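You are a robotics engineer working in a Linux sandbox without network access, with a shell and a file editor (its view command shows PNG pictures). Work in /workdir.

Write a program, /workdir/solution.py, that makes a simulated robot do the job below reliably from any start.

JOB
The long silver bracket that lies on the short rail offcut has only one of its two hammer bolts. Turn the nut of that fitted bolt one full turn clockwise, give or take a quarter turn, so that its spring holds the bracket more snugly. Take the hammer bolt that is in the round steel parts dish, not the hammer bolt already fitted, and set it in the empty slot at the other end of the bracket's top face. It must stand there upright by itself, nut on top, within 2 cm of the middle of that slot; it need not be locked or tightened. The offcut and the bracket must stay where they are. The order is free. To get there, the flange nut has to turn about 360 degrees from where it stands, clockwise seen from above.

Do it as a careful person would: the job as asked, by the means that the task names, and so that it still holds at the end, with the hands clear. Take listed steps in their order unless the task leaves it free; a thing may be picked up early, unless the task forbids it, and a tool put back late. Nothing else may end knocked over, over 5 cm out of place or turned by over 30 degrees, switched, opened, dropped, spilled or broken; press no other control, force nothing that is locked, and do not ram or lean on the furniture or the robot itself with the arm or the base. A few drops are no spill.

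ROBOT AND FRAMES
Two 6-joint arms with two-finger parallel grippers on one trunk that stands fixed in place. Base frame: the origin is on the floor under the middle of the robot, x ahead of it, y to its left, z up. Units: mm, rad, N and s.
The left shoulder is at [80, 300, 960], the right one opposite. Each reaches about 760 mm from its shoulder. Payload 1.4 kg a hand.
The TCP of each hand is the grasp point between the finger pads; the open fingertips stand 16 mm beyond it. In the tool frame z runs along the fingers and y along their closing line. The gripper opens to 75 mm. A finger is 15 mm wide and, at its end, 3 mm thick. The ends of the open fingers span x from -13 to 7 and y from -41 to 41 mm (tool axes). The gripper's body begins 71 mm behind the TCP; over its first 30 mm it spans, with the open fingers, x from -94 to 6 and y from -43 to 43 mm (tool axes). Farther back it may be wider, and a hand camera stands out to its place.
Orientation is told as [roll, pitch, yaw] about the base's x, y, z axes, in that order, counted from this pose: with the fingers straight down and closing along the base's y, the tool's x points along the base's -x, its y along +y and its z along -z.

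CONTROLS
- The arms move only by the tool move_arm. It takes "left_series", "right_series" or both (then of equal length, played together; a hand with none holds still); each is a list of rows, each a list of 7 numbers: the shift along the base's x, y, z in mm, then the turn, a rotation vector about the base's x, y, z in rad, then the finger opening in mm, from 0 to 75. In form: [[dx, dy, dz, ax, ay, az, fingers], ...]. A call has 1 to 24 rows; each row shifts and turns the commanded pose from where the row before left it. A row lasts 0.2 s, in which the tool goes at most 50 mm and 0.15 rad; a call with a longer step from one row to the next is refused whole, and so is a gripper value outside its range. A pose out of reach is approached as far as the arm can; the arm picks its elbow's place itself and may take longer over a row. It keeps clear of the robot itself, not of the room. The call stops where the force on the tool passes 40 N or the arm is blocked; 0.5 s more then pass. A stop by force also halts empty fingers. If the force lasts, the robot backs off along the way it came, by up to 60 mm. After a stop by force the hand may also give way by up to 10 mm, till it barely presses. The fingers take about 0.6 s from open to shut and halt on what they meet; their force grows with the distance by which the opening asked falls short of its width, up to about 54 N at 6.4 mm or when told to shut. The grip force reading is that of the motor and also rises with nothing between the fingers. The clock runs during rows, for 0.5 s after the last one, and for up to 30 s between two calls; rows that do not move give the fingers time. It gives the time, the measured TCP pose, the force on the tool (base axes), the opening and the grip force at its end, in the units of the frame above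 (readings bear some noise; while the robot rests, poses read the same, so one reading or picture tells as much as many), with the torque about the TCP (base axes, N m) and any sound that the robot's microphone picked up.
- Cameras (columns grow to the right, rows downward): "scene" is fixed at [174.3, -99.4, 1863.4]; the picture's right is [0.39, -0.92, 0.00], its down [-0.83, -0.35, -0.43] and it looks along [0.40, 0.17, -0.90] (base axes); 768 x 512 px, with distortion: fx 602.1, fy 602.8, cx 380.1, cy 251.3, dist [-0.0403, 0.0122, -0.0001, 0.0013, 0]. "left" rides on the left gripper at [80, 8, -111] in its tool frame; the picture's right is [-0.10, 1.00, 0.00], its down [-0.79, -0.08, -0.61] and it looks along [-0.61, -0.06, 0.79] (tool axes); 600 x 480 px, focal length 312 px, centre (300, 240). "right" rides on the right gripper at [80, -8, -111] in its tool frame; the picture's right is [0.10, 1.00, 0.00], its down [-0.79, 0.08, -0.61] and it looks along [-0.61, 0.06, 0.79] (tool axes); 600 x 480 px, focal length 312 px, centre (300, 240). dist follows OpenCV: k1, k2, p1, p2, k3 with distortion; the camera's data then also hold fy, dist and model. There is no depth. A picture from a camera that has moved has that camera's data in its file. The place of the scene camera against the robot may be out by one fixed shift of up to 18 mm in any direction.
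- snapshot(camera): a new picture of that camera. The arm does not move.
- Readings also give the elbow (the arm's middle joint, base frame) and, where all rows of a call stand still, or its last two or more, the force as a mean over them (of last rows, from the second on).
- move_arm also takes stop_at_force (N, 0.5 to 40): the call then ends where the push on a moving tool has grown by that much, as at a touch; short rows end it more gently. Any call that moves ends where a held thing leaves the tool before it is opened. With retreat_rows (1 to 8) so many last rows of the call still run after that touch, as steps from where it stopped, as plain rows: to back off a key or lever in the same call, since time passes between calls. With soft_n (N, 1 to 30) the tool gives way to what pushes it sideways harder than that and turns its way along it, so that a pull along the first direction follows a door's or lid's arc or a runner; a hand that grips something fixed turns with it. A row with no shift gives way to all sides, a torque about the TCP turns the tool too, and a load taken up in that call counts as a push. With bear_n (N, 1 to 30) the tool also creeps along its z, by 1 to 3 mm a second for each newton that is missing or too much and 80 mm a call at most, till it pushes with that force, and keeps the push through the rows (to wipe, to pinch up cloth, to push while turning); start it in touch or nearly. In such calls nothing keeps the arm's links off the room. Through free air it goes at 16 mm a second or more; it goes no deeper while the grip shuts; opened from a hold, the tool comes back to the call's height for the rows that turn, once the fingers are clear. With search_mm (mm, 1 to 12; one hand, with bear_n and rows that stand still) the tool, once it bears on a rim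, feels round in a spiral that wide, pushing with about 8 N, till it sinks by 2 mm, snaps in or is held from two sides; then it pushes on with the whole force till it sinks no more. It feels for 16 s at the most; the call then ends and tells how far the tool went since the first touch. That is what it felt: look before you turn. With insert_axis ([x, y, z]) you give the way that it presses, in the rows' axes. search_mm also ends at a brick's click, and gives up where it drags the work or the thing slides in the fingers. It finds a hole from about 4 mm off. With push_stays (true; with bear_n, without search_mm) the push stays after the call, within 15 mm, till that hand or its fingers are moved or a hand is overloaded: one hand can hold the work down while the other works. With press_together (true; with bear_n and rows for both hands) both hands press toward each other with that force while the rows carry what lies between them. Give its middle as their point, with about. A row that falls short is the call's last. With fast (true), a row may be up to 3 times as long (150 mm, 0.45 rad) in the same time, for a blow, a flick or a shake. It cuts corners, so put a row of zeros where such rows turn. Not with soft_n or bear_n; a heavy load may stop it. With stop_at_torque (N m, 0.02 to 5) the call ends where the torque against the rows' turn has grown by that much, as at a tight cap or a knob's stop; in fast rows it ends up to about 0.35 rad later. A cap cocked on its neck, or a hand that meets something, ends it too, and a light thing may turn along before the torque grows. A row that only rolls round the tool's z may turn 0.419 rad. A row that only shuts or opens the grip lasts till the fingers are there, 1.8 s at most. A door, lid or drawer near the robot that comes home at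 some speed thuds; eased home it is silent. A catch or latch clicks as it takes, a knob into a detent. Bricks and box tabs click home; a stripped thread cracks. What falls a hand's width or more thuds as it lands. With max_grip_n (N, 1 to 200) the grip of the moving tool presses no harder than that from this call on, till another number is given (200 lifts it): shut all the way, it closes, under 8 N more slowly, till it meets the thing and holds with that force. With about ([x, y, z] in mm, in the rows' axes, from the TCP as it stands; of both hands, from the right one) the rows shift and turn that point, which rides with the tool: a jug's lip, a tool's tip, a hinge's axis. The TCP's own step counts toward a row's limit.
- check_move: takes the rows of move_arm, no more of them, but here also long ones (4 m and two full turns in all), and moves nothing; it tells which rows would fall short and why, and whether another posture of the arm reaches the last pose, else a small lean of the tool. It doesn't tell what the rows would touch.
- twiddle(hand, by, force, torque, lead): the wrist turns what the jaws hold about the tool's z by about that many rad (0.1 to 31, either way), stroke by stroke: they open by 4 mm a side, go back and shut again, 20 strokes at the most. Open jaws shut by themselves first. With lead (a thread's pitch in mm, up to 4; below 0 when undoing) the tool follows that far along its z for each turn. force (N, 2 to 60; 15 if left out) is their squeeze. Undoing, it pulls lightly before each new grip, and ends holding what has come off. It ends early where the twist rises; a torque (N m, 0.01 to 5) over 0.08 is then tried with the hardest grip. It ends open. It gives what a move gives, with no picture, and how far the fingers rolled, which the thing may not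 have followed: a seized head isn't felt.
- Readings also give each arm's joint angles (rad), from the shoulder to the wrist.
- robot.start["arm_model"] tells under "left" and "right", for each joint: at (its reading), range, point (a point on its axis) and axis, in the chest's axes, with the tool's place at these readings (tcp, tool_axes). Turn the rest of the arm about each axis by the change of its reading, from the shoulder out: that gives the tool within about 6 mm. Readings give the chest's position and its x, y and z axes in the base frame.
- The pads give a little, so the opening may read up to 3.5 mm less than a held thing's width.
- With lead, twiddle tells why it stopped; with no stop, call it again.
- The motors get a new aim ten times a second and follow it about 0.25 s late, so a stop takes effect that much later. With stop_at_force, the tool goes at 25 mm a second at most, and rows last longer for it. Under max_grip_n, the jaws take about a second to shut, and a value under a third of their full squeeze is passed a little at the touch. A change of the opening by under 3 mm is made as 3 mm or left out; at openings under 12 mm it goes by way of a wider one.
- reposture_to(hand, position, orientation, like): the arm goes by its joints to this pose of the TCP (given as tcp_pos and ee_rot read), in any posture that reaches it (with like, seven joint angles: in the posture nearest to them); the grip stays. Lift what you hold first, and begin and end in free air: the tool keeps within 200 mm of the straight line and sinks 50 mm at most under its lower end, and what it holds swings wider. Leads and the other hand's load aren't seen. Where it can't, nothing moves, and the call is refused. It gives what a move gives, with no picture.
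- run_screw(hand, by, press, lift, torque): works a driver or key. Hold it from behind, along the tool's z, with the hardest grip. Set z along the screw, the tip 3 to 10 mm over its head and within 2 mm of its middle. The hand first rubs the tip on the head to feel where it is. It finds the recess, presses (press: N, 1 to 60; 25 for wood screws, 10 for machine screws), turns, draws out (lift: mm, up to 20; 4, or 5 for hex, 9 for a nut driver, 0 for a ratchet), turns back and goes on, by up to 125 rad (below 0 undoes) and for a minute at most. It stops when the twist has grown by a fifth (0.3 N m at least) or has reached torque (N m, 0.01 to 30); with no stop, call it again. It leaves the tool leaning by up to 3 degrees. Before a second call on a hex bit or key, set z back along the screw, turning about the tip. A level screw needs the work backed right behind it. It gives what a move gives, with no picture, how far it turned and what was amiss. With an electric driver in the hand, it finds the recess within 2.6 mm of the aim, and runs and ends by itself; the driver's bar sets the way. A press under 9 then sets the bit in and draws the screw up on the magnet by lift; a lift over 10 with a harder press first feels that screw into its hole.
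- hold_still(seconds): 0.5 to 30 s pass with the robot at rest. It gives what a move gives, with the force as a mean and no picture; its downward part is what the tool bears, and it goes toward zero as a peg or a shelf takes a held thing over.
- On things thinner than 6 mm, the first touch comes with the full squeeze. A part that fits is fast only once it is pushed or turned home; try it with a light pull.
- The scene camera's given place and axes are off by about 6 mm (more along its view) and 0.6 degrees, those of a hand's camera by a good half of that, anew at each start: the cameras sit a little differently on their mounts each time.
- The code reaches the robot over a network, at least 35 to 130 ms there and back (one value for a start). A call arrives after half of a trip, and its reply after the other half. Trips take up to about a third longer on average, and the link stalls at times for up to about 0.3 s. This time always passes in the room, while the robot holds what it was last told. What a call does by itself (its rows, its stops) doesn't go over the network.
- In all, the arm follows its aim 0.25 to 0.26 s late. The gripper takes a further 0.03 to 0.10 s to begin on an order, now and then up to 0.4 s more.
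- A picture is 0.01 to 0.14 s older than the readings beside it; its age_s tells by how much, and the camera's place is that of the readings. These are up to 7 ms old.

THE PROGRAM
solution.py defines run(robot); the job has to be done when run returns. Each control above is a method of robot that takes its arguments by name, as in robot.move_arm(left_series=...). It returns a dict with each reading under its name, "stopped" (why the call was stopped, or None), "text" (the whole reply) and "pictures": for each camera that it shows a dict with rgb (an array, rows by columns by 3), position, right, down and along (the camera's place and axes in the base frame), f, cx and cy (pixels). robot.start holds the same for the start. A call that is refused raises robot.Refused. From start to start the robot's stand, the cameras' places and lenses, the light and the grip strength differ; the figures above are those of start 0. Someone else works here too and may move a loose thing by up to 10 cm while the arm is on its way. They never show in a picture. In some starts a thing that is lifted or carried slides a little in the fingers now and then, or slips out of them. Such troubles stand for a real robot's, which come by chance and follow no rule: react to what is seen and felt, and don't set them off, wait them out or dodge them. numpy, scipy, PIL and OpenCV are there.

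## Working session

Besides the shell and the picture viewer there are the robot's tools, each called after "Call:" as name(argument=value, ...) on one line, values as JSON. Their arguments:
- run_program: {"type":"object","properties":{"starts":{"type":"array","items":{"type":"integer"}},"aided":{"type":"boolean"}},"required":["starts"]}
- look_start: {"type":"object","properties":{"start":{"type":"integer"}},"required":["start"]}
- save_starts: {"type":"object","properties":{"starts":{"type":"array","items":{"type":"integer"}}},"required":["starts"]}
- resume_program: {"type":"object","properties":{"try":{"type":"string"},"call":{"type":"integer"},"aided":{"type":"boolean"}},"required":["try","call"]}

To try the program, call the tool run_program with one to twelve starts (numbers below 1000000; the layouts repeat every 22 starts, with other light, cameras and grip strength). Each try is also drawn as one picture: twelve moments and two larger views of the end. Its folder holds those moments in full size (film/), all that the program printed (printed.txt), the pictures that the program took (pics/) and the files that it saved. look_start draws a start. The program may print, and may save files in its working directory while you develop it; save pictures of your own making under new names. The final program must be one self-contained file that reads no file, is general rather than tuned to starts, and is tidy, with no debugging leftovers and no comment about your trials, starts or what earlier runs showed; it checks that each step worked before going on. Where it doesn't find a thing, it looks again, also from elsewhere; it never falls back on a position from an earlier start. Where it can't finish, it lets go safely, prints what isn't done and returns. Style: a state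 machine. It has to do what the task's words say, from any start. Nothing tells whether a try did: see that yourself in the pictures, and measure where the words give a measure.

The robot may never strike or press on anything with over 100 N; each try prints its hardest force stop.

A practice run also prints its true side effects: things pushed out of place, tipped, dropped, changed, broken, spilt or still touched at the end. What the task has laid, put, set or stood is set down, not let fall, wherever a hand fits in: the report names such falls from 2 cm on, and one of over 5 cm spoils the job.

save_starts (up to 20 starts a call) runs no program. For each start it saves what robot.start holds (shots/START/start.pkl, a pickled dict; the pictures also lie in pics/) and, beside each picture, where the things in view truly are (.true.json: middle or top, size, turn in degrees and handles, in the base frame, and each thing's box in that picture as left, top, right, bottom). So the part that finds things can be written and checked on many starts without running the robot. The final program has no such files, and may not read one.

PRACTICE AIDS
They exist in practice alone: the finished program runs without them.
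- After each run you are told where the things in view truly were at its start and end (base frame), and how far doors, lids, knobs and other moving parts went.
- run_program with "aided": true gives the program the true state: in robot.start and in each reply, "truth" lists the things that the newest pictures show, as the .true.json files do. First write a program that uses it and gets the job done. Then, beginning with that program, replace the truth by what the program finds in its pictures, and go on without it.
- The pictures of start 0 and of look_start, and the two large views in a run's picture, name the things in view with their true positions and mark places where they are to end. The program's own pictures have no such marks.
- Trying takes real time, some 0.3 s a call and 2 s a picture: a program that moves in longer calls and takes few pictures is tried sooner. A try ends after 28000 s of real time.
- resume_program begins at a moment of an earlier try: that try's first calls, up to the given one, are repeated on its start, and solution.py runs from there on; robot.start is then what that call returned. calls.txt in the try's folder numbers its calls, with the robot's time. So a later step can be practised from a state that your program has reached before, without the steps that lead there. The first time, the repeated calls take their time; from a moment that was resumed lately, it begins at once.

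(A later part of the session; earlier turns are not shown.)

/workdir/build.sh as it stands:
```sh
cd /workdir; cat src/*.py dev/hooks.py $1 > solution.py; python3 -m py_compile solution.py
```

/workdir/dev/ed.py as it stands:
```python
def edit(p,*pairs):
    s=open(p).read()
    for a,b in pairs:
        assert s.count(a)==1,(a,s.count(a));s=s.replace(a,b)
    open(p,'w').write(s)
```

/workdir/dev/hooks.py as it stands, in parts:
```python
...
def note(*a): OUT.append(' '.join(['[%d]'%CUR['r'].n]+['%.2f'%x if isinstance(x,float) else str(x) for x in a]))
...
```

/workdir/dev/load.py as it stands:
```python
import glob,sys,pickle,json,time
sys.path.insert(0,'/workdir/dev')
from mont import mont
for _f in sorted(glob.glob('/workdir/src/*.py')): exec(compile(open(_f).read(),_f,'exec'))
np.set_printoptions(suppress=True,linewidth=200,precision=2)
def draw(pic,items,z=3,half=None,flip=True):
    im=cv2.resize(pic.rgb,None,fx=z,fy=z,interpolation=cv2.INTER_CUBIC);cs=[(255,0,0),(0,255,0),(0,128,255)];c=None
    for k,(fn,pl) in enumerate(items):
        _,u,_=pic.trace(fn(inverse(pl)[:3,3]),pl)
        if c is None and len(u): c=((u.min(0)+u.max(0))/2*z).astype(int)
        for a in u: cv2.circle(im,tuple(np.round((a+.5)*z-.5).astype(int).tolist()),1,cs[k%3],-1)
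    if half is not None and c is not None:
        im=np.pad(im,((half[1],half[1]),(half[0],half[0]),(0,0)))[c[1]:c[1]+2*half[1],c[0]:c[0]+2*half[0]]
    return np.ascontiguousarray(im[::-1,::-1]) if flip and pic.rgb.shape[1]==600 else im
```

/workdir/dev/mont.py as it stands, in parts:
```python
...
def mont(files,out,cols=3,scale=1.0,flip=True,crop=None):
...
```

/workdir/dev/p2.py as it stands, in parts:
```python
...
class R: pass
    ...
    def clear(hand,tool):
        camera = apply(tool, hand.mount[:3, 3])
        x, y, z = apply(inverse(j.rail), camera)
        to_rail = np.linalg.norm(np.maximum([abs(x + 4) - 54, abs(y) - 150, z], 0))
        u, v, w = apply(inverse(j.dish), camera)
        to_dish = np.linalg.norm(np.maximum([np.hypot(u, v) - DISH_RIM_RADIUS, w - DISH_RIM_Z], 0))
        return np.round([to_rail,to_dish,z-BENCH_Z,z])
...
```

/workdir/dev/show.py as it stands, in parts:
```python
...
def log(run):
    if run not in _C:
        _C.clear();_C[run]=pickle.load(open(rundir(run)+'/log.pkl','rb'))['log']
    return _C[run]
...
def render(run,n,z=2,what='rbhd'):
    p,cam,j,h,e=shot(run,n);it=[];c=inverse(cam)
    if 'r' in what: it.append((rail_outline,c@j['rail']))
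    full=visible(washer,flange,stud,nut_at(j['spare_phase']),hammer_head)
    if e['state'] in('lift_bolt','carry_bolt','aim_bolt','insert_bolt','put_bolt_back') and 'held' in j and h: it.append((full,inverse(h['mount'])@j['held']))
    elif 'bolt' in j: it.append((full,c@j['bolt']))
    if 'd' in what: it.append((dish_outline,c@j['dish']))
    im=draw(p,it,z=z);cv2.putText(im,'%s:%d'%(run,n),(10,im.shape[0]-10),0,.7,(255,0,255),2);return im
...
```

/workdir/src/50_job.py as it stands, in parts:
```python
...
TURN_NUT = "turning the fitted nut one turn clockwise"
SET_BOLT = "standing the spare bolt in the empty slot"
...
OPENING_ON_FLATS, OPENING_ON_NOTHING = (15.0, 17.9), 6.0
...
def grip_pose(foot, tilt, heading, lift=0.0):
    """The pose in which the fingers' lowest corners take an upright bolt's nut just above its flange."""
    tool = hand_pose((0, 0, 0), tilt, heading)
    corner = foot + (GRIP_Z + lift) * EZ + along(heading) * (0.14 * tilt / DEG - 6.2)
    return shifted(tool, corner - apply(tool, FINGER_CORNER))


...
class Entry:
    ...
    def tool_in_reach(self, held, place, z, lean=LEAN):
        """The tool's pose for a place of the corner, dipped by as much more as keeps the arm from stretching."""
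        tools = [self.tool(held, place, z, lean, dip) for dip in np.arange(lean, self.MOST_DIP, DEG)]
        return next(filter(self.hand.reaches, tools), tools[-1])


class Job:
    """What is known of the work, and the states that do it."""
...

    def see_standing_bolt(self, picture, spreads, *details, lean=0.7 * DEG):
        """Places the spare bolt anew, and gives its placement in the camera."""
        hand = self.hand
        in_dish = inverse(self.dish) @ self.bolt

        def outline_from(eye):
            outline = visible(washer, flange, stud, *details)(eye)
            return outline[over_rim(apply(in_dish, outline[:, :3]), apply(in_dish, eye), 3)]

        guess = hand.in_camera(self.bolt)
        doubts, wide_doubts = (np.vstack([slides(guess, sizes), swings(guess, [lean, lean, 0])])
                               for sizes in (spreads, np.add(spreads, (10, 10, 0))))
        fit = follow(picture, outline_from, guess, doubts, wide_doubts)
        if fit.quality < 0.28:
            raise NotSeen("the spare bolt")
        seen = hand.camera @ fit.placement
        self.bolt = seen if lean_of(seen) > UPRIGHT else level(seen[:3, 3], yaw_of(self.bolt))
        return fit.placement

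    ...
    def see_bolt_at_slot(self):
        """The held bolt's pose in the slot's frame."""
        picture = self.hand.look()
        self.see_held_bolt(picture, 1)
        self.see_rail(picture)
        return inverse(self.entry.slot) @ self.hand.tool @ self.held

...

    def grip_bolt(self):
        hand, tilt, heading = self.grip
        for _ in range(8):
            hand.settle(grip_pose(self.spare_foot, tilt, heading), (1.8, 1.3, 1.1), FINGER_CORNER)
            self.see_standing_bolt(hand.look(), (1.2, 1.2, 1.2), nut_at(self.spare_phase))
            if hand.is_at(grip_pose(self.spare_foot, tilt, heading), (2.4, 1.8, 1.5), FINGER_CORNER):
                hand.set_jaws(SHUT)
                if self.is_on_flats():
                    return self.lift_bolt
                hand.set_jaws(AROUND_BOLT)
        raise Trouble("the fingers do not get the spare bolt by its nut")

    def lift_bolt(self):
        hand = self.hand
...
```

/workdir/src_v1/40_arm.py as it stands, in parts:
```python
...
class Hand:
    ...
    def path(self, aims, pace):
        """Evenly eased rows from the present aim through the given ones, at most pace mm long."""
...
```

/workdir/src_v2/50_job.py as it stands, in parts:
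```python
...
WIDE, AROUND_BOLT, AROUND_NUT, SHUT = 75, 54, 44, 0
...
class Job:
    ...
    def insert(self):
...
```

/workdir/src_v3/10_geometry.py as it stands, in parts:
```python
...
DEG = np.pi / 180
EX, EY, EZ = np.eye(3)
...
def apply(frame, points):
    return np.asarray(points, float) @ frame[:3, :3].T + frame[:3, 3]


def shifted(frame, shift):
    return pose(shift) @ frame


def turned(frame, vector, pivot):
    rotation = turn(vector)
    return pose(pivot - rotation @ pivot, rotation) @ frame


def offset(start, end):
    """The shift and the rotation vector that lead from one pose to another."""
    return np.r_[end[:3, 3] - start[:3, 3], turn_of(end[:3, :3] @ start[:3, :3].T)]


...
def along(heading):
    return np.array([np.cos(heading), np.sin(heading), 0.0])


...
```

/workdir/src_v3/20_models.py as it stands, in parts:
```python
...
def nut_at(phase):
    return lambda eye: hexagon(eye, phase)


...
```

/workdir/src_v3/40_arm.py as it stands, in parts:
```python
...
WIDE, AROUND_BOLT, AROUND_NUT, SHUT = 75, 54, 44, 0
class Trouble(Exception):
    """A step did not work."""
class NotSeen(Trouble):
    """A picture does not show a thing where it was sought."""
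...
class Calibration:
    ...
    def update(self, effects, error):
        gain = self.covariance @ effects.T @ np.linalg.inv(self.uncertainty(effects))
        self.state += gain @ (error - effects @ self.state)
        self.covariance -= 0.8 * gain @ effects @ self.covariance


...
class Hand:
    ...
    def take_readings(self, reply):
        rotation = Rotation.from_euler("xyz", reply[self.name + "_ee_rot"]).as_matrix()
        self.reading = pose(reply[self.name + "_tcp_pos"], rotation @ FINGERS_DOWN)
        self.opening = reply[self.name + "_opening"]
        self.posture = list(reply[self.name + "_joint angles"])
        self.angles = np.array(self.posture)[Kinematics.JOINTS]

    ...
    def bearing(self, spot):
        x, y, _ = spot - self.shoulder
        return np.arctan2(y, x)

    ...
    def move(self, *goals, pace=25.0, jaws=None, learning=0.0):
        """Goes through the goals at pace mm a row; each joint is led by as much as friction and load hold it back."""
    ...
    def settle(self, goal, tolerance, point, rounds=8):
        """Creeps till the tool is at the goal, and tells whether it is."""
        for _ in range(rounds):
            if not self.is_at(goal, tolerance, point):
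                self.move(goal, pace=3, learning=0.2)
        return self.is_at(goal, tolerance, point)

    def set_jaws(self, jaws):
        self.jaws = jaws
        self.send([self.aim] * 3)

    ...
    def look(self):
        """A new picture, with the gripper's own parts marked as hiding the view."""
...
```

View /workdir/v/a.png

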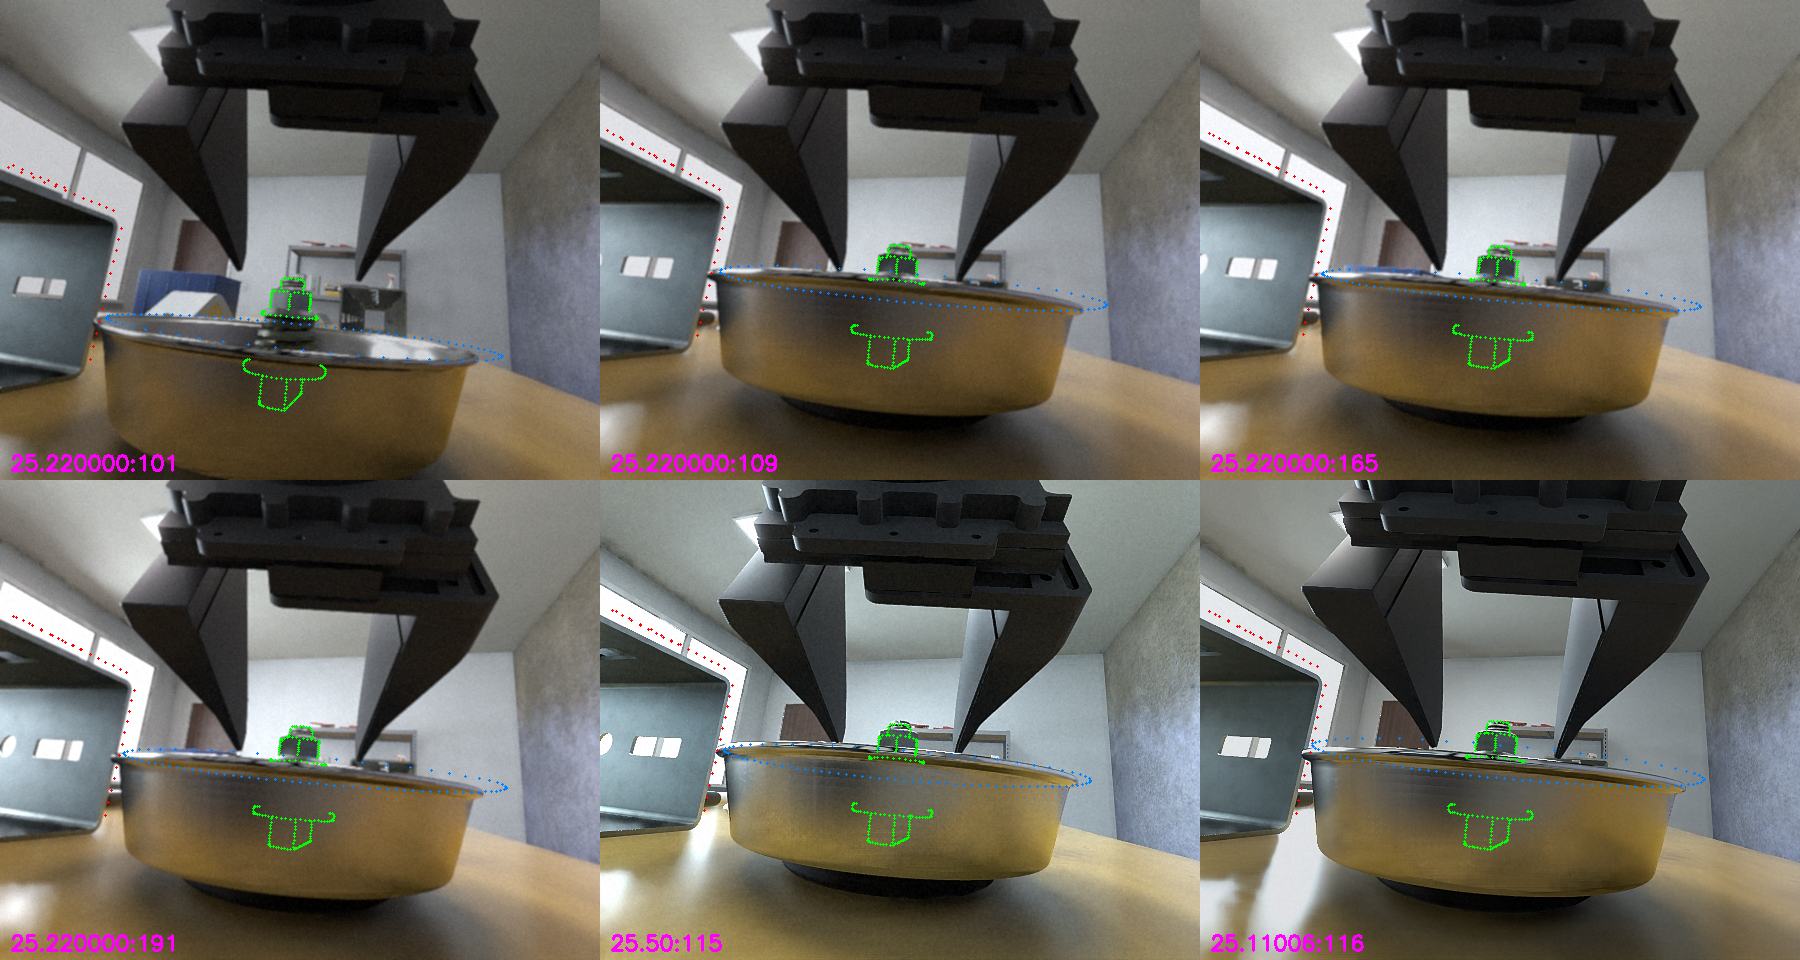

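```bash
cd /workdir && python3 - <<'EOF'
import sys;sys.path.insert(0,'dev')
from ed import edit
edit('src/50_job.py',
("*details, lean=0.7 * DEG):\n","*details, lean=0.7 * DEG, strays=10):\n"),
("np.add(spreads, (10, 10, 0))","np.add(spreads, (strays, strays, 0))"),
("""        if fit.quality < 0.28:
            raise NotSeen("the spare bolt")""","""        if fit.quality < 0.28 or fit.points < 35:
            raise NotSeen("the spare bolt")"""),
("""    def grip_bolt(self):
        hand, tilt, heading = self.grip
""","""    def grip_bolt(self):
        \"\"\"The dish's wall may hide the bolt from this low; the opening tells whether the fingers have its nut.\"\"\"
        hand, tilt, heading = self.grip
"""),
("""            self.see_standing_bolt(hand.look(), (1.2, 1.2, 1.2), nut_at(self.spare_phase))
""","""            with suppress(NotSeen):
                self.see_standing_bolt(hand.look(), (1.2, 1.2, 1.2), nut_at(self.spare_phase), strays=0)
"""),
("""                    return self.lift_bolt
                hand.set_jaws(AROUND_BOLT)
""","""                    return self.lift_bolt
                if hand.opening < OPENING_ON_NOTHING:
                    break
                hand.set_jaws(AROUND_BOLT)
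"""))
EOF
python3 - <<'EOF'
import glob,re,numpy as np
np.set_printoptions(suppress=True,precision=1,linewidth=200)
D=[]
for f in sorted(glob.glob('/workdir/runs/02[1345]*/notes.txt')):
    st=None;prev=None
    for l in open(f):
        m=re.match(r'\[\d+\] == (\w+)',l)
        if m: st=m.group(1)
        if ' held q' in l:
            v=[np.array(x.split(),float) for x in re.findall(r'\[([-\d. ]+)\]',l)[1:3]]
            if st in('carry_bolt','aim_bolt') and prev is not None: D.append((np.linalg.norm(v[0]-prev),np.linalg.norm(v[1]),f.split('/')[-2],st))
            prev=v[0]
print(len(D));print(sorted(D)[-5:]);print(sorted(D,key=lambda d:d[1])[-5:])
EOF
```

```text
96
[(np.float64(0.5964897316802696), np.float64(2.0379156017853144), '021_start2002', 'carry_bolt'), (np.float64(0.6322973983814886), np.float64(2.1641395518773736), '025_start11003', 'aim_bolt'), (np.float64(0.8820997676000137), np.float64(2.737791080415012), '025_start69', 'carry_bolt'), (np.float64(0.9406912352095136), np.float64(2.778992623235981), '025_start11000', 'carry_bolt'), (np.float64(1.0000499987500628), np.float64(1.2310564568694646), '025_start220003', 'carry_bolt')]
[(np.float64(0.3605551275463981), np.float64(1.2592855117089214), '025_start66', 'carry_bolt'), (np.float64(0.5964897316802696), np.float64(2.0379156017853144), '021_start2002', 'carry_bolt'), (np.float64(0.6322973983814886), np.float64(2.1641395518773736), '025_start11003', 'aim_bolt'), (np.float64(0.8820997676000137), np.float64(2.737791080415012), '025_start69', 'carry_bolt'), (np.float64(0.9406912352095136), np.float64(2.778992623235981), '025_start11000', 'carry_bolt')]
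```

```bash
cd /workdir && cat > dev/fault.py <<'EOF'

import os
def _next_fault():
    for k,f in enumerate(open('/workdir/dev/faults.txt').read().split()):
        try: os.mkdir('/workdir/dev/taken/%d'%k);return f
        except FileExistsError: pass
    return 'none'
F={}
_i=Job.__init__
def _init(s,r):
    _i(s,r);F.clear();F.update(name=_next_fault(),n=Counter());print('FAULT',F['name'])
    s.open_tasks.remove(SET_BOLT if F['name'].startswith('nut') else TURN_NUT)
Job.__init__=_init
def count(k): F['n'][k]+=1;return F['n'][k]
_ins=Job.insert_bolt
def insert_bolt(s):
    n=count('ins');f=F['name'];h,e=s.hand,s.entry
    if f=='miss' and n<=3 or f=='top' and n==1:
        h.move(e.tool_in_reach(s.held,(-14,-9),4),e.tool_in_reach(s.held,(-14,-9),-10,0.0),pace=2);s.see_bolt_at_slot()
        if f=='top': return s.release_bolt
        raise Trouble('injected miss')
    if f=='lean' and n==1:
        h.move(e.tool_in_reach(s.held,(-6,6.3),6,12*DEG),pace=3);s.see_bolt_at_slot()
        h.settle(e.tool_in_reach(s.held,(-8,6.3),3,12*DEG),(1.5,1,2),apply(s.held,e.corner),rounds=4)
        h.move(e.tool_in_reach(s.held,(-8,6.3),-12,12*DEG),pace=2);s.see_bolt_at_slot();return s.release_bolt
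    o=_ins(s)
    if f=='pull' and n<=3: raise Trouble('injected pull')
    return o
Job.insert_bolt=insert_bolt
def shove(s,d):
    v=d*along(np.random.default_rng(int(d)).uniform(0,7));s.dish=shifted(s.dish,v)
    if s.bolt is not None: s.bolt=shifted(s.bolt,v)
    note('SHOVE',v)
_fb=Job.find_bolt
def find_bolt(s):
    if F['name']=='moved' and count('fb')==1: shove(s,95)
    return _fb(s)
Job.find_bolt=find_bolt
_pp=Job.plan_pick
def plan_pick(s):
    g=_pp(s)
    if F['name']=='moved':
        n=count('pp')
        if n<=2: shove(s,(0,70,22)[n])
    return g
Job.plan_pick=plan_pick
_gn=Job.grip_nut
def grip_nut(s):
    n=count('gn');h=s.hand
    if F['name']=='nutstop' and n==2:
        h.move(grip_pose(s.nut,45*DEG,h.bearing(s.nut),0),pace=10,jaws=WIDE)
        r=s.robot.move_arm(**{h.name+'_series':[[0,0,-5,0,0,0,75]]*16},stop_at_force=9);h.take_readings(r)
        h.aim,h.aim_is_known=h.reading,False;raise Trouble('injected stop')
    return _gn(s)
Job.grip_nut=grip_nut
_tn=Job.turn_nut
def turn_nut(s):
    if F['name']=='nutstop' and count('tn')==3:
        h=s.hand;st=h.tool;h.move(*(turned(st,-a*EZ,s.nut) for a in np.linspace(0,20*DEG,4)[1:]),pace=20);s.nut_yaw+=offset(st,h.tool)[5];raise Trouble('injected')
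    return _tn(s)
Job.turn_nut=turn_nut
EOF
echo "miss top pull moved lean nutstop" > dev/faults.txt; rm -rf dev/taken; mkdir dev/taken; sh build.sh dev/fault.py && echo ok
```

```text
ok
```

Call:
run_program(starts=[44,47,50,66,69,72])

```text
start 44: the program ran to its end; ended at 192 s after 116 calls; force stops 0; side effects: none; picture: runs/026_start44/film.png
truly, at the start (base frame, mm): flange nut middle [585.0, 212.0, 976.0], turned to 0.0 degrees (shut 0.0, open 1438.0); hammer bolt middle [610.0, -70.0, 890.0], turned 180.0 degrees; long bracket middle [569.0, 162.0, 916.0], turned 90.0 degrees; rail offcut middle [585.0, 212.0, 900.0], turned 90.0 degrees; hammer bolt middle [585.0, 212.0, 962.0], turned -180.0 degrees; sprung washer middle [585.0, 212.0, 961.0], slid to 11.0 (shut 0.0, open 18.0); sprung washer middle [610.0, -70.0, 878.0], slid to -0.0 (shut 0.0, open 18.0); flange nut middle [610.0, -70.0, 904.0], turned to 0.0 degrees (shut 0.0, open 1438.0); steel parts dish middle [610.0, -70.0, 871.0], turned 180.0 degrees; ring spanner middle [797.0, 304.0, 854.0], turned -168.0 degrees; marker pen middle [810.0, 220.0, 859.0], turned -155.0 degrees; short bracket middle [770.0, 80.0, 856.0], turned -110.0 degrees
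truly, at the end (base frame, mm): flange nut middle [585.0, 212.0, 976.0], turned to 0.0 degrees (shut 0.0, open 1438.0); hammer bolt middle [587.0, 124.0, 984.0], turned 180.0 degrees; long bracket middle [569.0, 162.0, 916.0], turned 90.0 degrees; sprung washer middle [585.0, 212.0, 961.0], slid to 11.0 (shut 0.0, open 18.0); hammer bolt middle [585.0, 212.0, 962.0], turned -180.0 degrees; rail offcut middle [585.0, 212.0, 900.0], turned 90.0 degrees; flange nut middle [587.0, 124.0, 998.0], turned to 0.0 degrees (shut 0.0, open 1438.0); sprung washer middle [587.0, 124.0, 972.0], slid to -0.0 (shut 0.0, open 18.0); steel parts dish middle [610.0, -70.0, 871.0], turned -180.0 degrees
truly, parts that move: flange nut turns from 0 (shut) to 1438 (open) degrees: 0 at the start, 0 to 0 on the way, 0 at the end; sprung washer slides from 0 (shut) to 18 (open) mm: 11 at the start, -0 to 11 on the way, -0 at the end; flange nut turns from 0 (shut) to 1438 (open) degrees: 0 at the start, 0 to 0 on the way, 0 at the end; flange nut turns from 0 (shut) to 1438 (open) degrees: 0 at the start, 0 to 0 on the way, 0 at the end; flange nut turns from 0 (shut) to 1438 (open) degrees: 0 at the start, 0 to 0 on the way, 0 at the end; flange nut turns from 0 (shut) to 1438 (open) degrees: 0 at the start, 0 to 0 on the way, 0 at the end; flange nut turns from 0 (shut) to 1438 (open) degrees: 0 at the start, 0 to 0 on the way, 0 at the end; flange nut turns from 0 (shut) to 1438 (open) degrees: 0 at the start, 0 to 0 on the way, 0 at the end
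FAULT top
Trouble: the left arm does not reach that far
Trouble: the left arm does not reach that far
Trouble: the left arm does not reach that far
Not done: standing the spare bolt in the empty slot

start 47: the program ran to its end; ended at 219 s after 136 calls; force stops 0; side effects: none; picture: runs/026_start47/film.png
truly, at the start (base frame, mm): flange nut middle [585.0, 212.0, 976.0], turned to 0.0 degrees (shut 0.0, open 1438.0); hammer bolt middle [610.0, -70.0, 890.0], turned 180.0 degrees; long bracket middle [569.0, 162.0, 916.0], turned 90.0 degrees; rail offcut middle [585.0, 212.0, 900.0], turned 90.0 degrees; hammer bolt middle [585.0, 212.0, 962.0], turned -180.0 degrees; sprung washer middle [585.0, 212.0, 961.0], slid to 11.0 (shut 0.0, open 18.0); sprung washer middle [610.0, -70.0, 878.0], slid to -0.0 (shut 0.0, open 18.0); flange nut middle [610.0, -70.0, 904.0], turned to 0.0 degrees (shut 0.0, open 1438.0); steel parts dish middle [610.0, -70.0, 871.0], turned 180.0 degrees; ring spanner middle [797.0, 304.0, 854.0], turned -168.0 degrees; marker pen middle [810.0, 220.0, 859.0], turned -155.0 degrees; short bracket middle [770.0, 80.0, 856.0], turned -110.0 degrees
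truly, at the end (base frame, mm): flange nut middle [585.0, 212.0, 976.0], turned to 0.0 degrees (shut 0.0, open 1438.0); hammer bolt middle [582.0, 111.0, 976.0], turned 180.0 degrees; long bracket middle [569.0, 162.0, 916.0], turned 90.0 degrees; rail offcut middle [585.0, 212.0, 900.0], turned 90.0 degrees; hammer bolt middle [585.0, 212.0, 962.0], turned 180.0 degrees; sprung washer middle [585.0, 212.0, 961.0], slid to 11.0 (shut 0.0, open 18.0); sprung washer middle [582.0, 111.0, 964.0], slid to -0.0 (shut 0.0, open 18.0); flange nut middle [582.0, 111.0, 990.0], turned to 0.0 degrees (shut 0.0, open 1438.0); steel parts dish middle [610.0, -70.0, 871.0], turned -180.0 degrees; ring spanner middle [797.0, 304.0, 854.0], turned -168.0 degrees; marker pen middle [810.0, 220.0, 859.0], turned -155.0 degrees; short bracket middle [770.0, 80.0, 856.0], turned -110.0 degrees
truly, parts that move: flange nut turns from 0 (shut) to 1438 (open) degrees: 0 at the start, 0 to 0 on the way, 0 at the end; sprung washer slides from 0 (shut) to 18 (open) mm: 11 at the start, -0 to 11 on the way, -0 at the end; flange nut turns from 0 (shut) to 1438 (open) degrees: 0 at the start, 0 to 0 on the way, 0 at the end; flange nut turns from 0 (shut) to 1438 (open) degrees: -0 at the start, -0 to -0 on the way, -0 at the end; flange nut turns from 0 (shut) to 1438 (open) degrees: 0 at the start, 0 to 0 on the way, 0 at the end; flange nut turns from 0 (shut) to 1438 (open) degrees: 0 at the start, 0 to 0 on the way, 0 at the end; flange nut turns from 0 (shut) to 1438 (open) degrees: 0 at the start, 0 to 0 on the way, 0 at the end; flange nut turns from 0 (shut) to 1438 (open) degrees: 0 at the start, 0 to 0 on the way, 0 at the end
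FAULT miss
Trouble: injected miss
Trouble: injected miss
Trouble: injected miss

start 50: the program ran to its end; ended at 136 s after 80 calls; force stops 0; side effects: none; picture: runs/026_start50/film.png
truly, at the start (base frame, mm): flange nut middle [585.0, 212.0, 976.0], turned to 0.0 degrees (shut 0.0, open 1438.0); hammer bolt middle [610.0, -70.0, 890.0], turned 180.0 degrees; long bracket middle [569.0, 162.0, 916.0], turned 90.0 degrees; rail offcut middle [585.0, 212.0, 900.0], turned 90.0 degrees; hammer bolt middle [585.0, 212.0, 962.0], turned -180.0 degrees; sprung washer middle [585.0, 212.0, 961.0], slid to 11.0 (shut 0.0, open 18.0); sprung washer middle [610.0, -70.0, 878.0], slid to -0.0 (shut 0.0, open 18.0); flange nut middle [610.0, -70.0, 904.0], turned to 0.0 degrees (shut 0.0, open 1438.0); steel parts dish middle [610.0, -70.0, 871.0], turned 180.0 degrees; ring spanner middle [797.0, 304.0, 854.0], turned -168.0 degrees; marker pen middle [810.0, 220.0, 859.0], turned -155.0 degrees; short bracket middle [770.0, 80.0, 856.0], turned -110.0 degrees
truly, at the end (base frame, mm): flange nut middle [585.0, 212.0, 976.0], turned to 0.0 degrees (shut 0.0, open 1438.0); hammer bolt middle [582.0, 111.0, 976.0], turned 180.0 degrees; long bracket middle [569.0, 162.0, 916.0], turned 90.0 degrees; rail offcut middle [585.0, 212.0, 900.0], turned 90.0 degrees; hammer bolt middle [585.0, 212.0, 962.0], turned 180.0 degrees; sprung washer middle [585.0, 212.0, 961.0], slid to 11.0 (shut 0.0, open 18.0); sprung washer middle [582.0, 111.0, 964.0], slid to -0.0 (shut 0.0, open 18.0); flange nut middle [582.0, 111.0, 990.0], turned to 0.0 degrees (shut 0.0, open 1438.0); ring spanner middle [797.0, 304.0, 854.0], turned -168.0 degrees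; steel parts dish middle [610.0, -70.0, 871.0], turned -180.0 degrees; marker pen middle [810.0, 220.0, 859.0], turned -155.0 degrees; short bracket middle [770.0, 80.0, 856.0], turned -110.0 degrees
truly, parts that move: flange nut turns from 0 (shut) to 1438 (open) degrees: 0 at the start, 0 to 0 on the way, 0 at the end; sprung washer slides from 0 (shut) to 18 (open) mm: 11 at the start, -0 to 11 on the way, -0 at the end; flange nut turns from 0 (shut) to 1438 (open) degrees: 0 at the start, 0 to 0 on the way, 0 at the end; flange nut turns from 0 (shut) to 1438 (open) degrees: 0 at the start, 0 to 0 on the way, 0 at the end; flange nut turns from 0 (shut) to 1438 (open) degrees: 0 at the start, 0 to 0 on the way, 0 at the end; flange nut turns from 0 (shut) to 1438 (open) degrees: 0 at the start, 0 to 0 on the way, 0 at the end; flange nut turns from 0 (shut) to 1438 (open) degrees: 0 at the start, 0 to 0 on the way, 0 at the end; flange nut turns from 0 (shut) to 1438 (open) degrees: 0 at the start, 0 to 0 on the way, 0 at the end
FAULT moved
Trouble: the spare bolt is not seen

start 66: the program ran to its end; ended at 222 s after 123 calls; force stops 0; side effects: none; picture: runs/026_start66/film.png
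truly, at the start (base frame, mm): flange nut middle [585.0, 212.0, 976.0], turned to 0.0 degrees (shut 0.0, open 1438.0); hammer bolt middle [610.0, -70.0, 890.0], turned 180.0 degrees; long bracket middle [569.0, 162.0, 916.0], turned 90.0 degrees; rail offcut middle [585.0, 212.0, 900.0], turned 90.0 degrees; hammer bolt middle [585.0, 212.0, 962.0], turned -180.0 degrees; sprung washer middle [585.0, 212.0, 961.0], slid to 11.0 (shut 0.0, open 18.0); sprung washer middle [610.0, -70.0, 878.0], slid to -0.0 (shut 0.0, open 18.0); flange nut middle [610.0, -70.0, 904.0], turned to 0.0 degrees (shut 0.0, open 1438.0); steel parts dish middle [610.0, -70.0, 871.0], turned 180.0 degrees; ring spanner middle [797.0, 304.0, 854.0], turned -168.0 degrees; marker pen middle [810.0, 220.0, 859.0], turned -155.0 degrees; short bracket middle [770.0, 80.0, 856.0], turned -110.0 degrees
truly, at the end (base frame, mm): flange nut middle [585.0, 212.0, 976.0], turned to 0.0 degrees (shut 0.0, open 1438.0); hammer bolt middle [582.0, 111.0, 976.0], turned 180.0 degrees; long bracket middle [569.0, 162.0, 916.0], turned 90.0 degrees; rail offcut middle [585.0, 212.0, 900.0], turned 90.0 degrees; hammer bolt middle [585.0, 212.0, 962.0], turned 180.0 degrees; sprung washer middle [585.0, 212.0, 961.0], slid to 11.0 (shut 0.0, open 18.0); sprung washer middle [582.0, 111.0, 964.0], slid to -0.0 (shut 0.0, open 18.0); flange nut middle [582.0, 111.0, 990.0], turned to 0.1 degrees (shut 0.0, open 1438.0); steel parts dish middle [610.0, -70.0, 871.0], turned -180.0 degrees; ring spanner middle [797.0, 304.0, 854.0], turned -168.0 degrees; marker pen middle [810.0, 220.0, 859.0], turned -155.0 degrees; short bracket middle [770.0, 80.0, 856.0], turned -110.0 degrees
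truly, parts that move: flange nut turns from 0 (shut) to 1438 (open) degrees: 0 at the start, 0 to 0 on the way, 0 at the end; sprung washer slides from 0 (shut) to 18 (open) mm: 11 at the start, -0 to 11 on the way, -0 at the end; flange nut turns from 0 (shut) to 1438 (open) degrees: 0 at the start, 0 to 0 on the way, -0 at the end; flange nut turns from 0 (shut) to 1438 (open) degrees: 0 at the start, 0 to 0 on the way, 0 at the end; flange nut turns from 0 (shut) to 1438 (open) degrees: 0 at the start, 0 to 0 on the way, 0 at the end; flange nut turns from 0 (shut) to 1438 (open) degrees: 0 at the start, 0 to 0 on the way, 0 at the end; flange nut turns from 0 (shut) to 1438 (open) degrees: 0 at the start, 0 to 0 on the way, 0 at the end; flange nut turns from 0 (shut) to 1438 (open) degrees: -0 at the start, -0 to -0 on the way, 0 at the end
FAULT pull
Trouble: injected pull
Trouble: injected pull
Trouble: injected pull

start 69: the program ran to its end; ended at 88 s after 55 calls; force stops 0; side effects: none; picture: runs/026_start69/film.png
truly, at the start (base frame, mm): flange nut middle [585.0, 212.0, 976.0], turned to 0.0 degrees (shut 0.0, open 1438.0); hammer bolt middle [610.0, -70.0, 890.0], turned 180.0 degrees; long bracket middle [569.0, 162.0, 916.0], turned 90.0 degrees; rail offcut middle [585.0, 212.0, 900.0], turned 90.0 degrees; hammer bolt middle [585.0, 212.0, 962.0], turned -180.0 degrees; sprung washer middle [585.0, 212.0, 961.0], slid to 11.0 (shut 0.0, open 18.0); sprung washer middle [610.0, -70.0, 878.0], slid to -0.0 (shut 0.0, open 18.0); flange nut middle [610.0, -70.0, 904.0], turned to 0.0 degrees (shut 0.0, open 1438.0); steel parts dish middle [610.0, -70.0, 871.0], turned 180.0 degrees; ring spanner middle [797.0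, 304.0, 854.0], turned -168.0 degrees; marker pen middle [810.0, 220.0, 859.0], turned -155.0 degrees; short bracket middle [770.0, 80.0, 856.0], turned -110.0 degrees
truly, at the end (base frame, mm): flange nut middle [585.0, 212.0, 976.0], turned to 0.0 degrees (shut 0.0, open 1438.0); hammer bolt middle [584.0, 112.0, 979.0], turned 176.0 degrees; long bracket middle [569.0, 162.0, 916.0], turned 90.0 degrees; rail offcut middle [585.0, 212.0, 900.0], turned 90.0 degrees; hammer bolt middle [585.0, 212.0, 962.0], turned -180.0 degrees; sprung washer middle [585.0, 212.0, 961.0], slid to 11.0 (shut 0.0, open 18.0); sprung washer middle [589.0, 112.0, 968.0], slid to -0.0 (shut 0.0, open 18.0); flange nut middle [578.0, 112.0, 991.0], turned to 0.0 degrees (shut 0.0, open 1438.0); ring spanner middle [797.0, 304.0, 854.0], turned -168.0 degrees; steel parts dish middle [610.0, -70.0, 871.0], turned -180.0 degrees; marker pen middle [810.0, 220.0, 859.0], turned -155.0 degrees; short bracket middle [770.0, 80.0, 856.0], turned -110.0 degrees
truly, parts that move: flange nut turns from 0 (shut) to 1438 (open) degrees: 0 at the start, 0 to 0 on the way, 0 at the end; sprung washer slides from 0 (shut) to 18 (open) mm: 11 at the start, -0 to 11 on the way, -0 at the end; flange nut turns from 0 (shut) to 1438 (open) degrees: 0 at the start, 0 to 0 on the way, -0 at the end; flange nut turns from 0 (shut) to 1438 (open) degrees: 0 at the start, 0 to 0 on the way, 0 at the end; flange nut turns from 0 (shut) to 1438 (open) degrees: 0 at the start, 0 to 0 on the way, 0 at the end; flange nut turns from 0 (shut) to 1438 (open) degrees: 0 at the start, 0 to 0 on the way, 0 at the end; flange nut turns from 0 (shut) to 1438 (open) degrees: 0 at the start, 0 to 0 on the way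, 0 at the end; flange nut turns from 0 (shut) to 1438 (open) degrees: 0 at the start, 0 to 0 on the way, 0 at the end
FAULT lean

start 72: the program ran to its end; ended at 201 s after 123 calls; force stops 0; side effects: none; picture: runs/026_start72/film.png
truly, at the start (base frame, mm): flange nut middle [585.0, 212.0, 976.0], turned to 0.0 degrees (shut 0.0, open 1438.0); hammer bolt middle [610.0, -70.0, 890.0], turned 180.0 degrees; long bracket middle [569.0, 162.0, 916.0], turned 90.0 degrees; rail offcut middle [585.0, 212.0, 900.0], turned 90.0 degrees; hammer bolt middle [585.0, 212.0, 962.0], turned -180.0 degrees; sprung washer middle [585.0, 212.0, 961.0], slid to 11.0 (shut 0.0, open 18.0); sprung washer middle [610.0, -70.0, 878.0], slid to -0.0 (shut 0.0, open 18.0); flange nut middle [610.0, -70.0, 904.0], turned to 0.0 degrees (shut 0.0, open 1438.0); steel parts dish middle [610.0, -70.0, 871.0], turned 180.0 degrees; ring spanner middle [797.0, 304.0, 854.0], turned -168.0 degrees; marker pen middle [810.0, 220.0, 859.0], turned -155.0 degrees; short bracket middle [770.0, 80.0, 856.0], turned -110.0 degrees
truly, at the end (base frame, mm): flange nut middle [585.0, 212.0, 974.0], turned to 359.9 degrees (shut 0.0, open 1438.0); hammer bolt middle [610.0, -70.0, 890.0], turned 180.0 degrees; long bracket middle [567.0, 162.0, 916.0], turned 91.0 degrees; sprung washer middle [585.0, 212.0, 961.0], slid to 11.0 (shut 0.0, open 18.0); hammer bolt middle [585.0, 212.0, 962.0], turned 177.0 degrees; rail offcut middle [585.0, 212.0, 900.0], turned 90.0 degrees; sprung washer middle [610.0, -70.0, 878.0], slid to -0.0 (shut 0.0, open 18.0); flange nut middle [610.0, -70.0, 904.0], turned to 0.0 degrees (shut 0.0, open 1438.0); steel parts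 dish middle [610.0, -70.0, 871.0], turned 180.0 degrees
truly, parts that move: flange nut turns from 0 (shut) to 1438 (open) degrees: 0 at the start, 0 to 66.7 on the way, 66.7 at the end; sprung washer slides from 0 (shut) to 18 (open) mm: 11 at the start, -0 to 11 on the way, -0 at the end; flange nut turns from 0 (shut) to 1438 (open) degrees: 0 at the start, 0 to 0 on the way, 0 at the end; flange nut turns from 0 (shut) to 1438 (open) degrees: 66.7 at the start, 66.6 to 95.9 on the way, 95.9 at the end; flange nut turns from 0 (shut) to 1438 (open) degrees: 125.9 at the start, 125.8 to 249.8 on the way, 249.8 at the end; flange nut turns from 0 (shut) to 1438 (open) degrees: 255.4 at the start, 255.4 to 282.8 on the way, 282.8 at the end; flange nut turns from 0 (shut) to 1438 (open) degrees: 310.4 at the start, 310.4 to 359.9 on the way, 359.9 at the end
FAULT nutstop
Trouble: injected stop
Trouble: injected
```

```bash
cd /workdir; tail -12 runs/026_start69/notes.txt | cut -c1-150; echo; grep -nE "==|bolt q|TROUBLE|settle|jaws [0-9]|plan|turns|held|AT SLOT" runs/026_start44/notes.txt | sed -n '/release_bolt/,$p' | cut -c1-130 | head -70
```

```text
[46] == release_bolt
[47] moved [ 0.8 -0.6  0.6] [ 0.  -0.1 -0. ] elbow 1.43 [2.2, 1.1, 0.0] [-0.06, 0.06, 0.02]
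[48] jaws 54 53.70 [1.9, 2.4, 0.5] [-0.02, 0.02, 0.0] []
[49] moved [ 0.6 -1.9 -0.7] [-0.   0.2 -0.3] elbow 1.64 [5.0, 3.9, -0.4] [-0.08, 0.03, 0.05]
[49] == check_bolt
[50] moved [ 0.9 -0.8 -1.2] [-0.2 -0.3 -0.1] elbow 0.78 [-8.3, -6.2, -3.7] [0.07, -0.03, -0.07]
[52] rail q 0.53/369 surprise [-2.1  1.1 -0.9] [ 0.2  0.1 -0.2] err [5.3 1.8 2.2] [-5.5 -2.   1.8]
[52] bolt q 0.29/84 [584.95 112.   957.24] vs slot [-2.48 -0.87 -8.29] lean 5.1 []
[52] == survey
[54] moved [-0.9 -1.8  2. ] [-0.3 -0.6  0.1] elbow 1.91 [3.1, 1.3, 2.5] [-0.05, -0.06, -0.06]
[55] jaws 75 74.60 [2.5, 1.0, 2.3] [-0.06, -0.01, -0.06] []
[55] == report

46:[43] == release_bolt
48:[45] jaws 54 53.70 [2.7, 2.2, 0.1] [0.02, -0.02, 0.01] []
50:[46] == check_bolt
53:[50] bolt q 0.54/84 [591.76 132.39 974.91] vs slot [ 2.85 11.03  0.92] lean 1.1 []
54:[50] == approach_bolt
56:[53] bolt q 0.54/84 [593.71 133.76 975.42] vs slot [ 4.8  12.39  1.43] lean 0.8 []
57:[53] turns q 0.56/91 0.14 11.38
58:[53] plan left 50.00 11.52
60:[56] jaws 75 74.70 [1.5, 1.4, 2.0] [-0.05, -0.03, -0.02] []
62:[58] jaws 75 75.00 [1.4, 1.1, 0.5] [-0.02, -0.02, -0.04] []
66:[61] TROUBLE in move the left arm does not reach that far 
67:[61] == recover
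69:[64] jaws 75 75.00 [-1.2, -0.5, -0.2] [-0.01, 0.01, 0.0] []
70:[64] == survey
72:[66] jaws 75 75.00 [1.6, -2.4, 0.3] [0.03, -0.06, 0.1] []
74:[67] == check_bolt
76:[69] jaws 75 74.70 [-0.7, -1.4, 1.8] [0.03, 0.01, 0.0] []
81:[75] bolt q 0.53/84 [592.03 132.29 974.7 ] vs slot [ 3.12 10.92  0.7 ] lean 1.1 []
82:[75] == approach_bolt
84:[78] bolt q 0.57/84 [595.75 131.23 974.37] vs slot [6.83 9.85 0.38] lean 0.8 []
85:[78] turns q 0.59/91 0.14 11.29
86:[78] plan left 48.00 11.43
88:[81] jaws 75 74.70 [0.8, 2.1, 1.3] [0.0, -0.06, -0.06] []
90:[83] jaws 75 75.00 [-0.4, -0.4, 1.4] [0.03, 0.02, 0.03] []
93:[86] TROUBLE in move the left arm does not reach that far 
94:[86] == recover
96:[89] jaws 75 75.00 [-0.8, 0.2, -1.6] [0.0, -0.02, -0.01] []
97:[89] == survey
99:[91] jaws 75 75.00 [1.2, -1.5, 0.4] [0.03, -0.07, 0.05] []
101:[92] == check_bolt
103:[94] jaws 75 74.70 [0.2, 0.1, 0.8] [-0.02, 0.05, -0.04] []
108:[100] bolt q 0.53/84 [591.72 132.22 974.81] vs slot [ 2.8  10.86  0.81] lean 1.4 []
109:[100] == approach_bolt
111:[103] bolt q 0.56/84 [596.04 131.02 974.92] vs slot [7.12 9.64 0.92] lean 0.8 []
112:[103] turns q 0.57/91 0.14 10.99
113:[103] plan left 50.00 11.13
115:[106] jaws 75 74.70 [-0.1, 0.9, 0.5] [0.0, -0.05, -0.05] []
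117:[108] jaws 75 75.00 [-0.6, -1.8, -0.8] [-0.01, -0.02, 0.02] []
120:[111] TROUBLE in move the left arm does not reach that far 
121:[111] == recover
123:[114] jaws 75 75.00 [-2.2, 0.6, 1.0] [0.03, -0.04, -0.01] []
124:[114] == survey
126:[116] jaws 75 75.00 [3.0, -1.7, 1.7] [-0.03, -0.07, 0.05] []
127:[116] == report
```

```bash
cd /workdir/dev && python3 - <<'EOF'
from show import *
ims=[render('26.69',n,z=3,what='b') for n in (46,52)]+[render('26.47',[e['n'] for e in log('26.47') if e['state']=='check_bolt' and e['call']=='snapshot'][-1],z=3,what='b')]
out=[]
for im in ims:
    g=np.argwhere((im[...,0]==255)&(im[...,1]==0)&(im[...,2]==0));c=((g.min(0)+g.max(0))//2)
    out.append(np.ascontiguousarray(np.pad(im,((300,300),(300,300),(0,0)))[c[0]:c[0]+600,c[1]:c[1]+600]))
mont(out,'/workdir/v/a.png',3,flip=False)
EOF
sed -n '/insert_bolt\|aim_bolt/,$p' ../runs/026_start69/notes.txt | grep -E "AT SLOT|held" | cut -c1-120
```

```text
[36] held q 0.43/144 [ 6.35 -0.   13.24] [ 0.57  2.33 -0.  ] 16.70 []
[36] AT SLOT [-15.03  -0.05   6.36] [18.84 11.64 10.32] [ 6.6  -4.35 -0.12] [-5.4, -4.4, -2.3] [-0.01, 0.05, -0.04]
[42] held q 0.40/144 [ 6.52  0.08 13.09] [-0.5   0.46  0.05] 16.70 []
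[42] AT SLOT [-3.63 -6.34  3.58] [28.94  5.49 13.53] [ 11.32 -12.92   1.43] [4.7, 5.0, -1.5] [-0.03, 0.08, 0.01]
[46] held q 0.31/142 [ 6.45  0.06 13.14] [-0.21  0.01 -0.11] 16.70 []
[46] AT SLOT [-4.5  -7.62  1.68] [28.67  2.76 11.26] [ 13.05 -11.85  -0.84] [-0.5, -0.4, 1.2] [-0.13, 0.13, 0.08]
```

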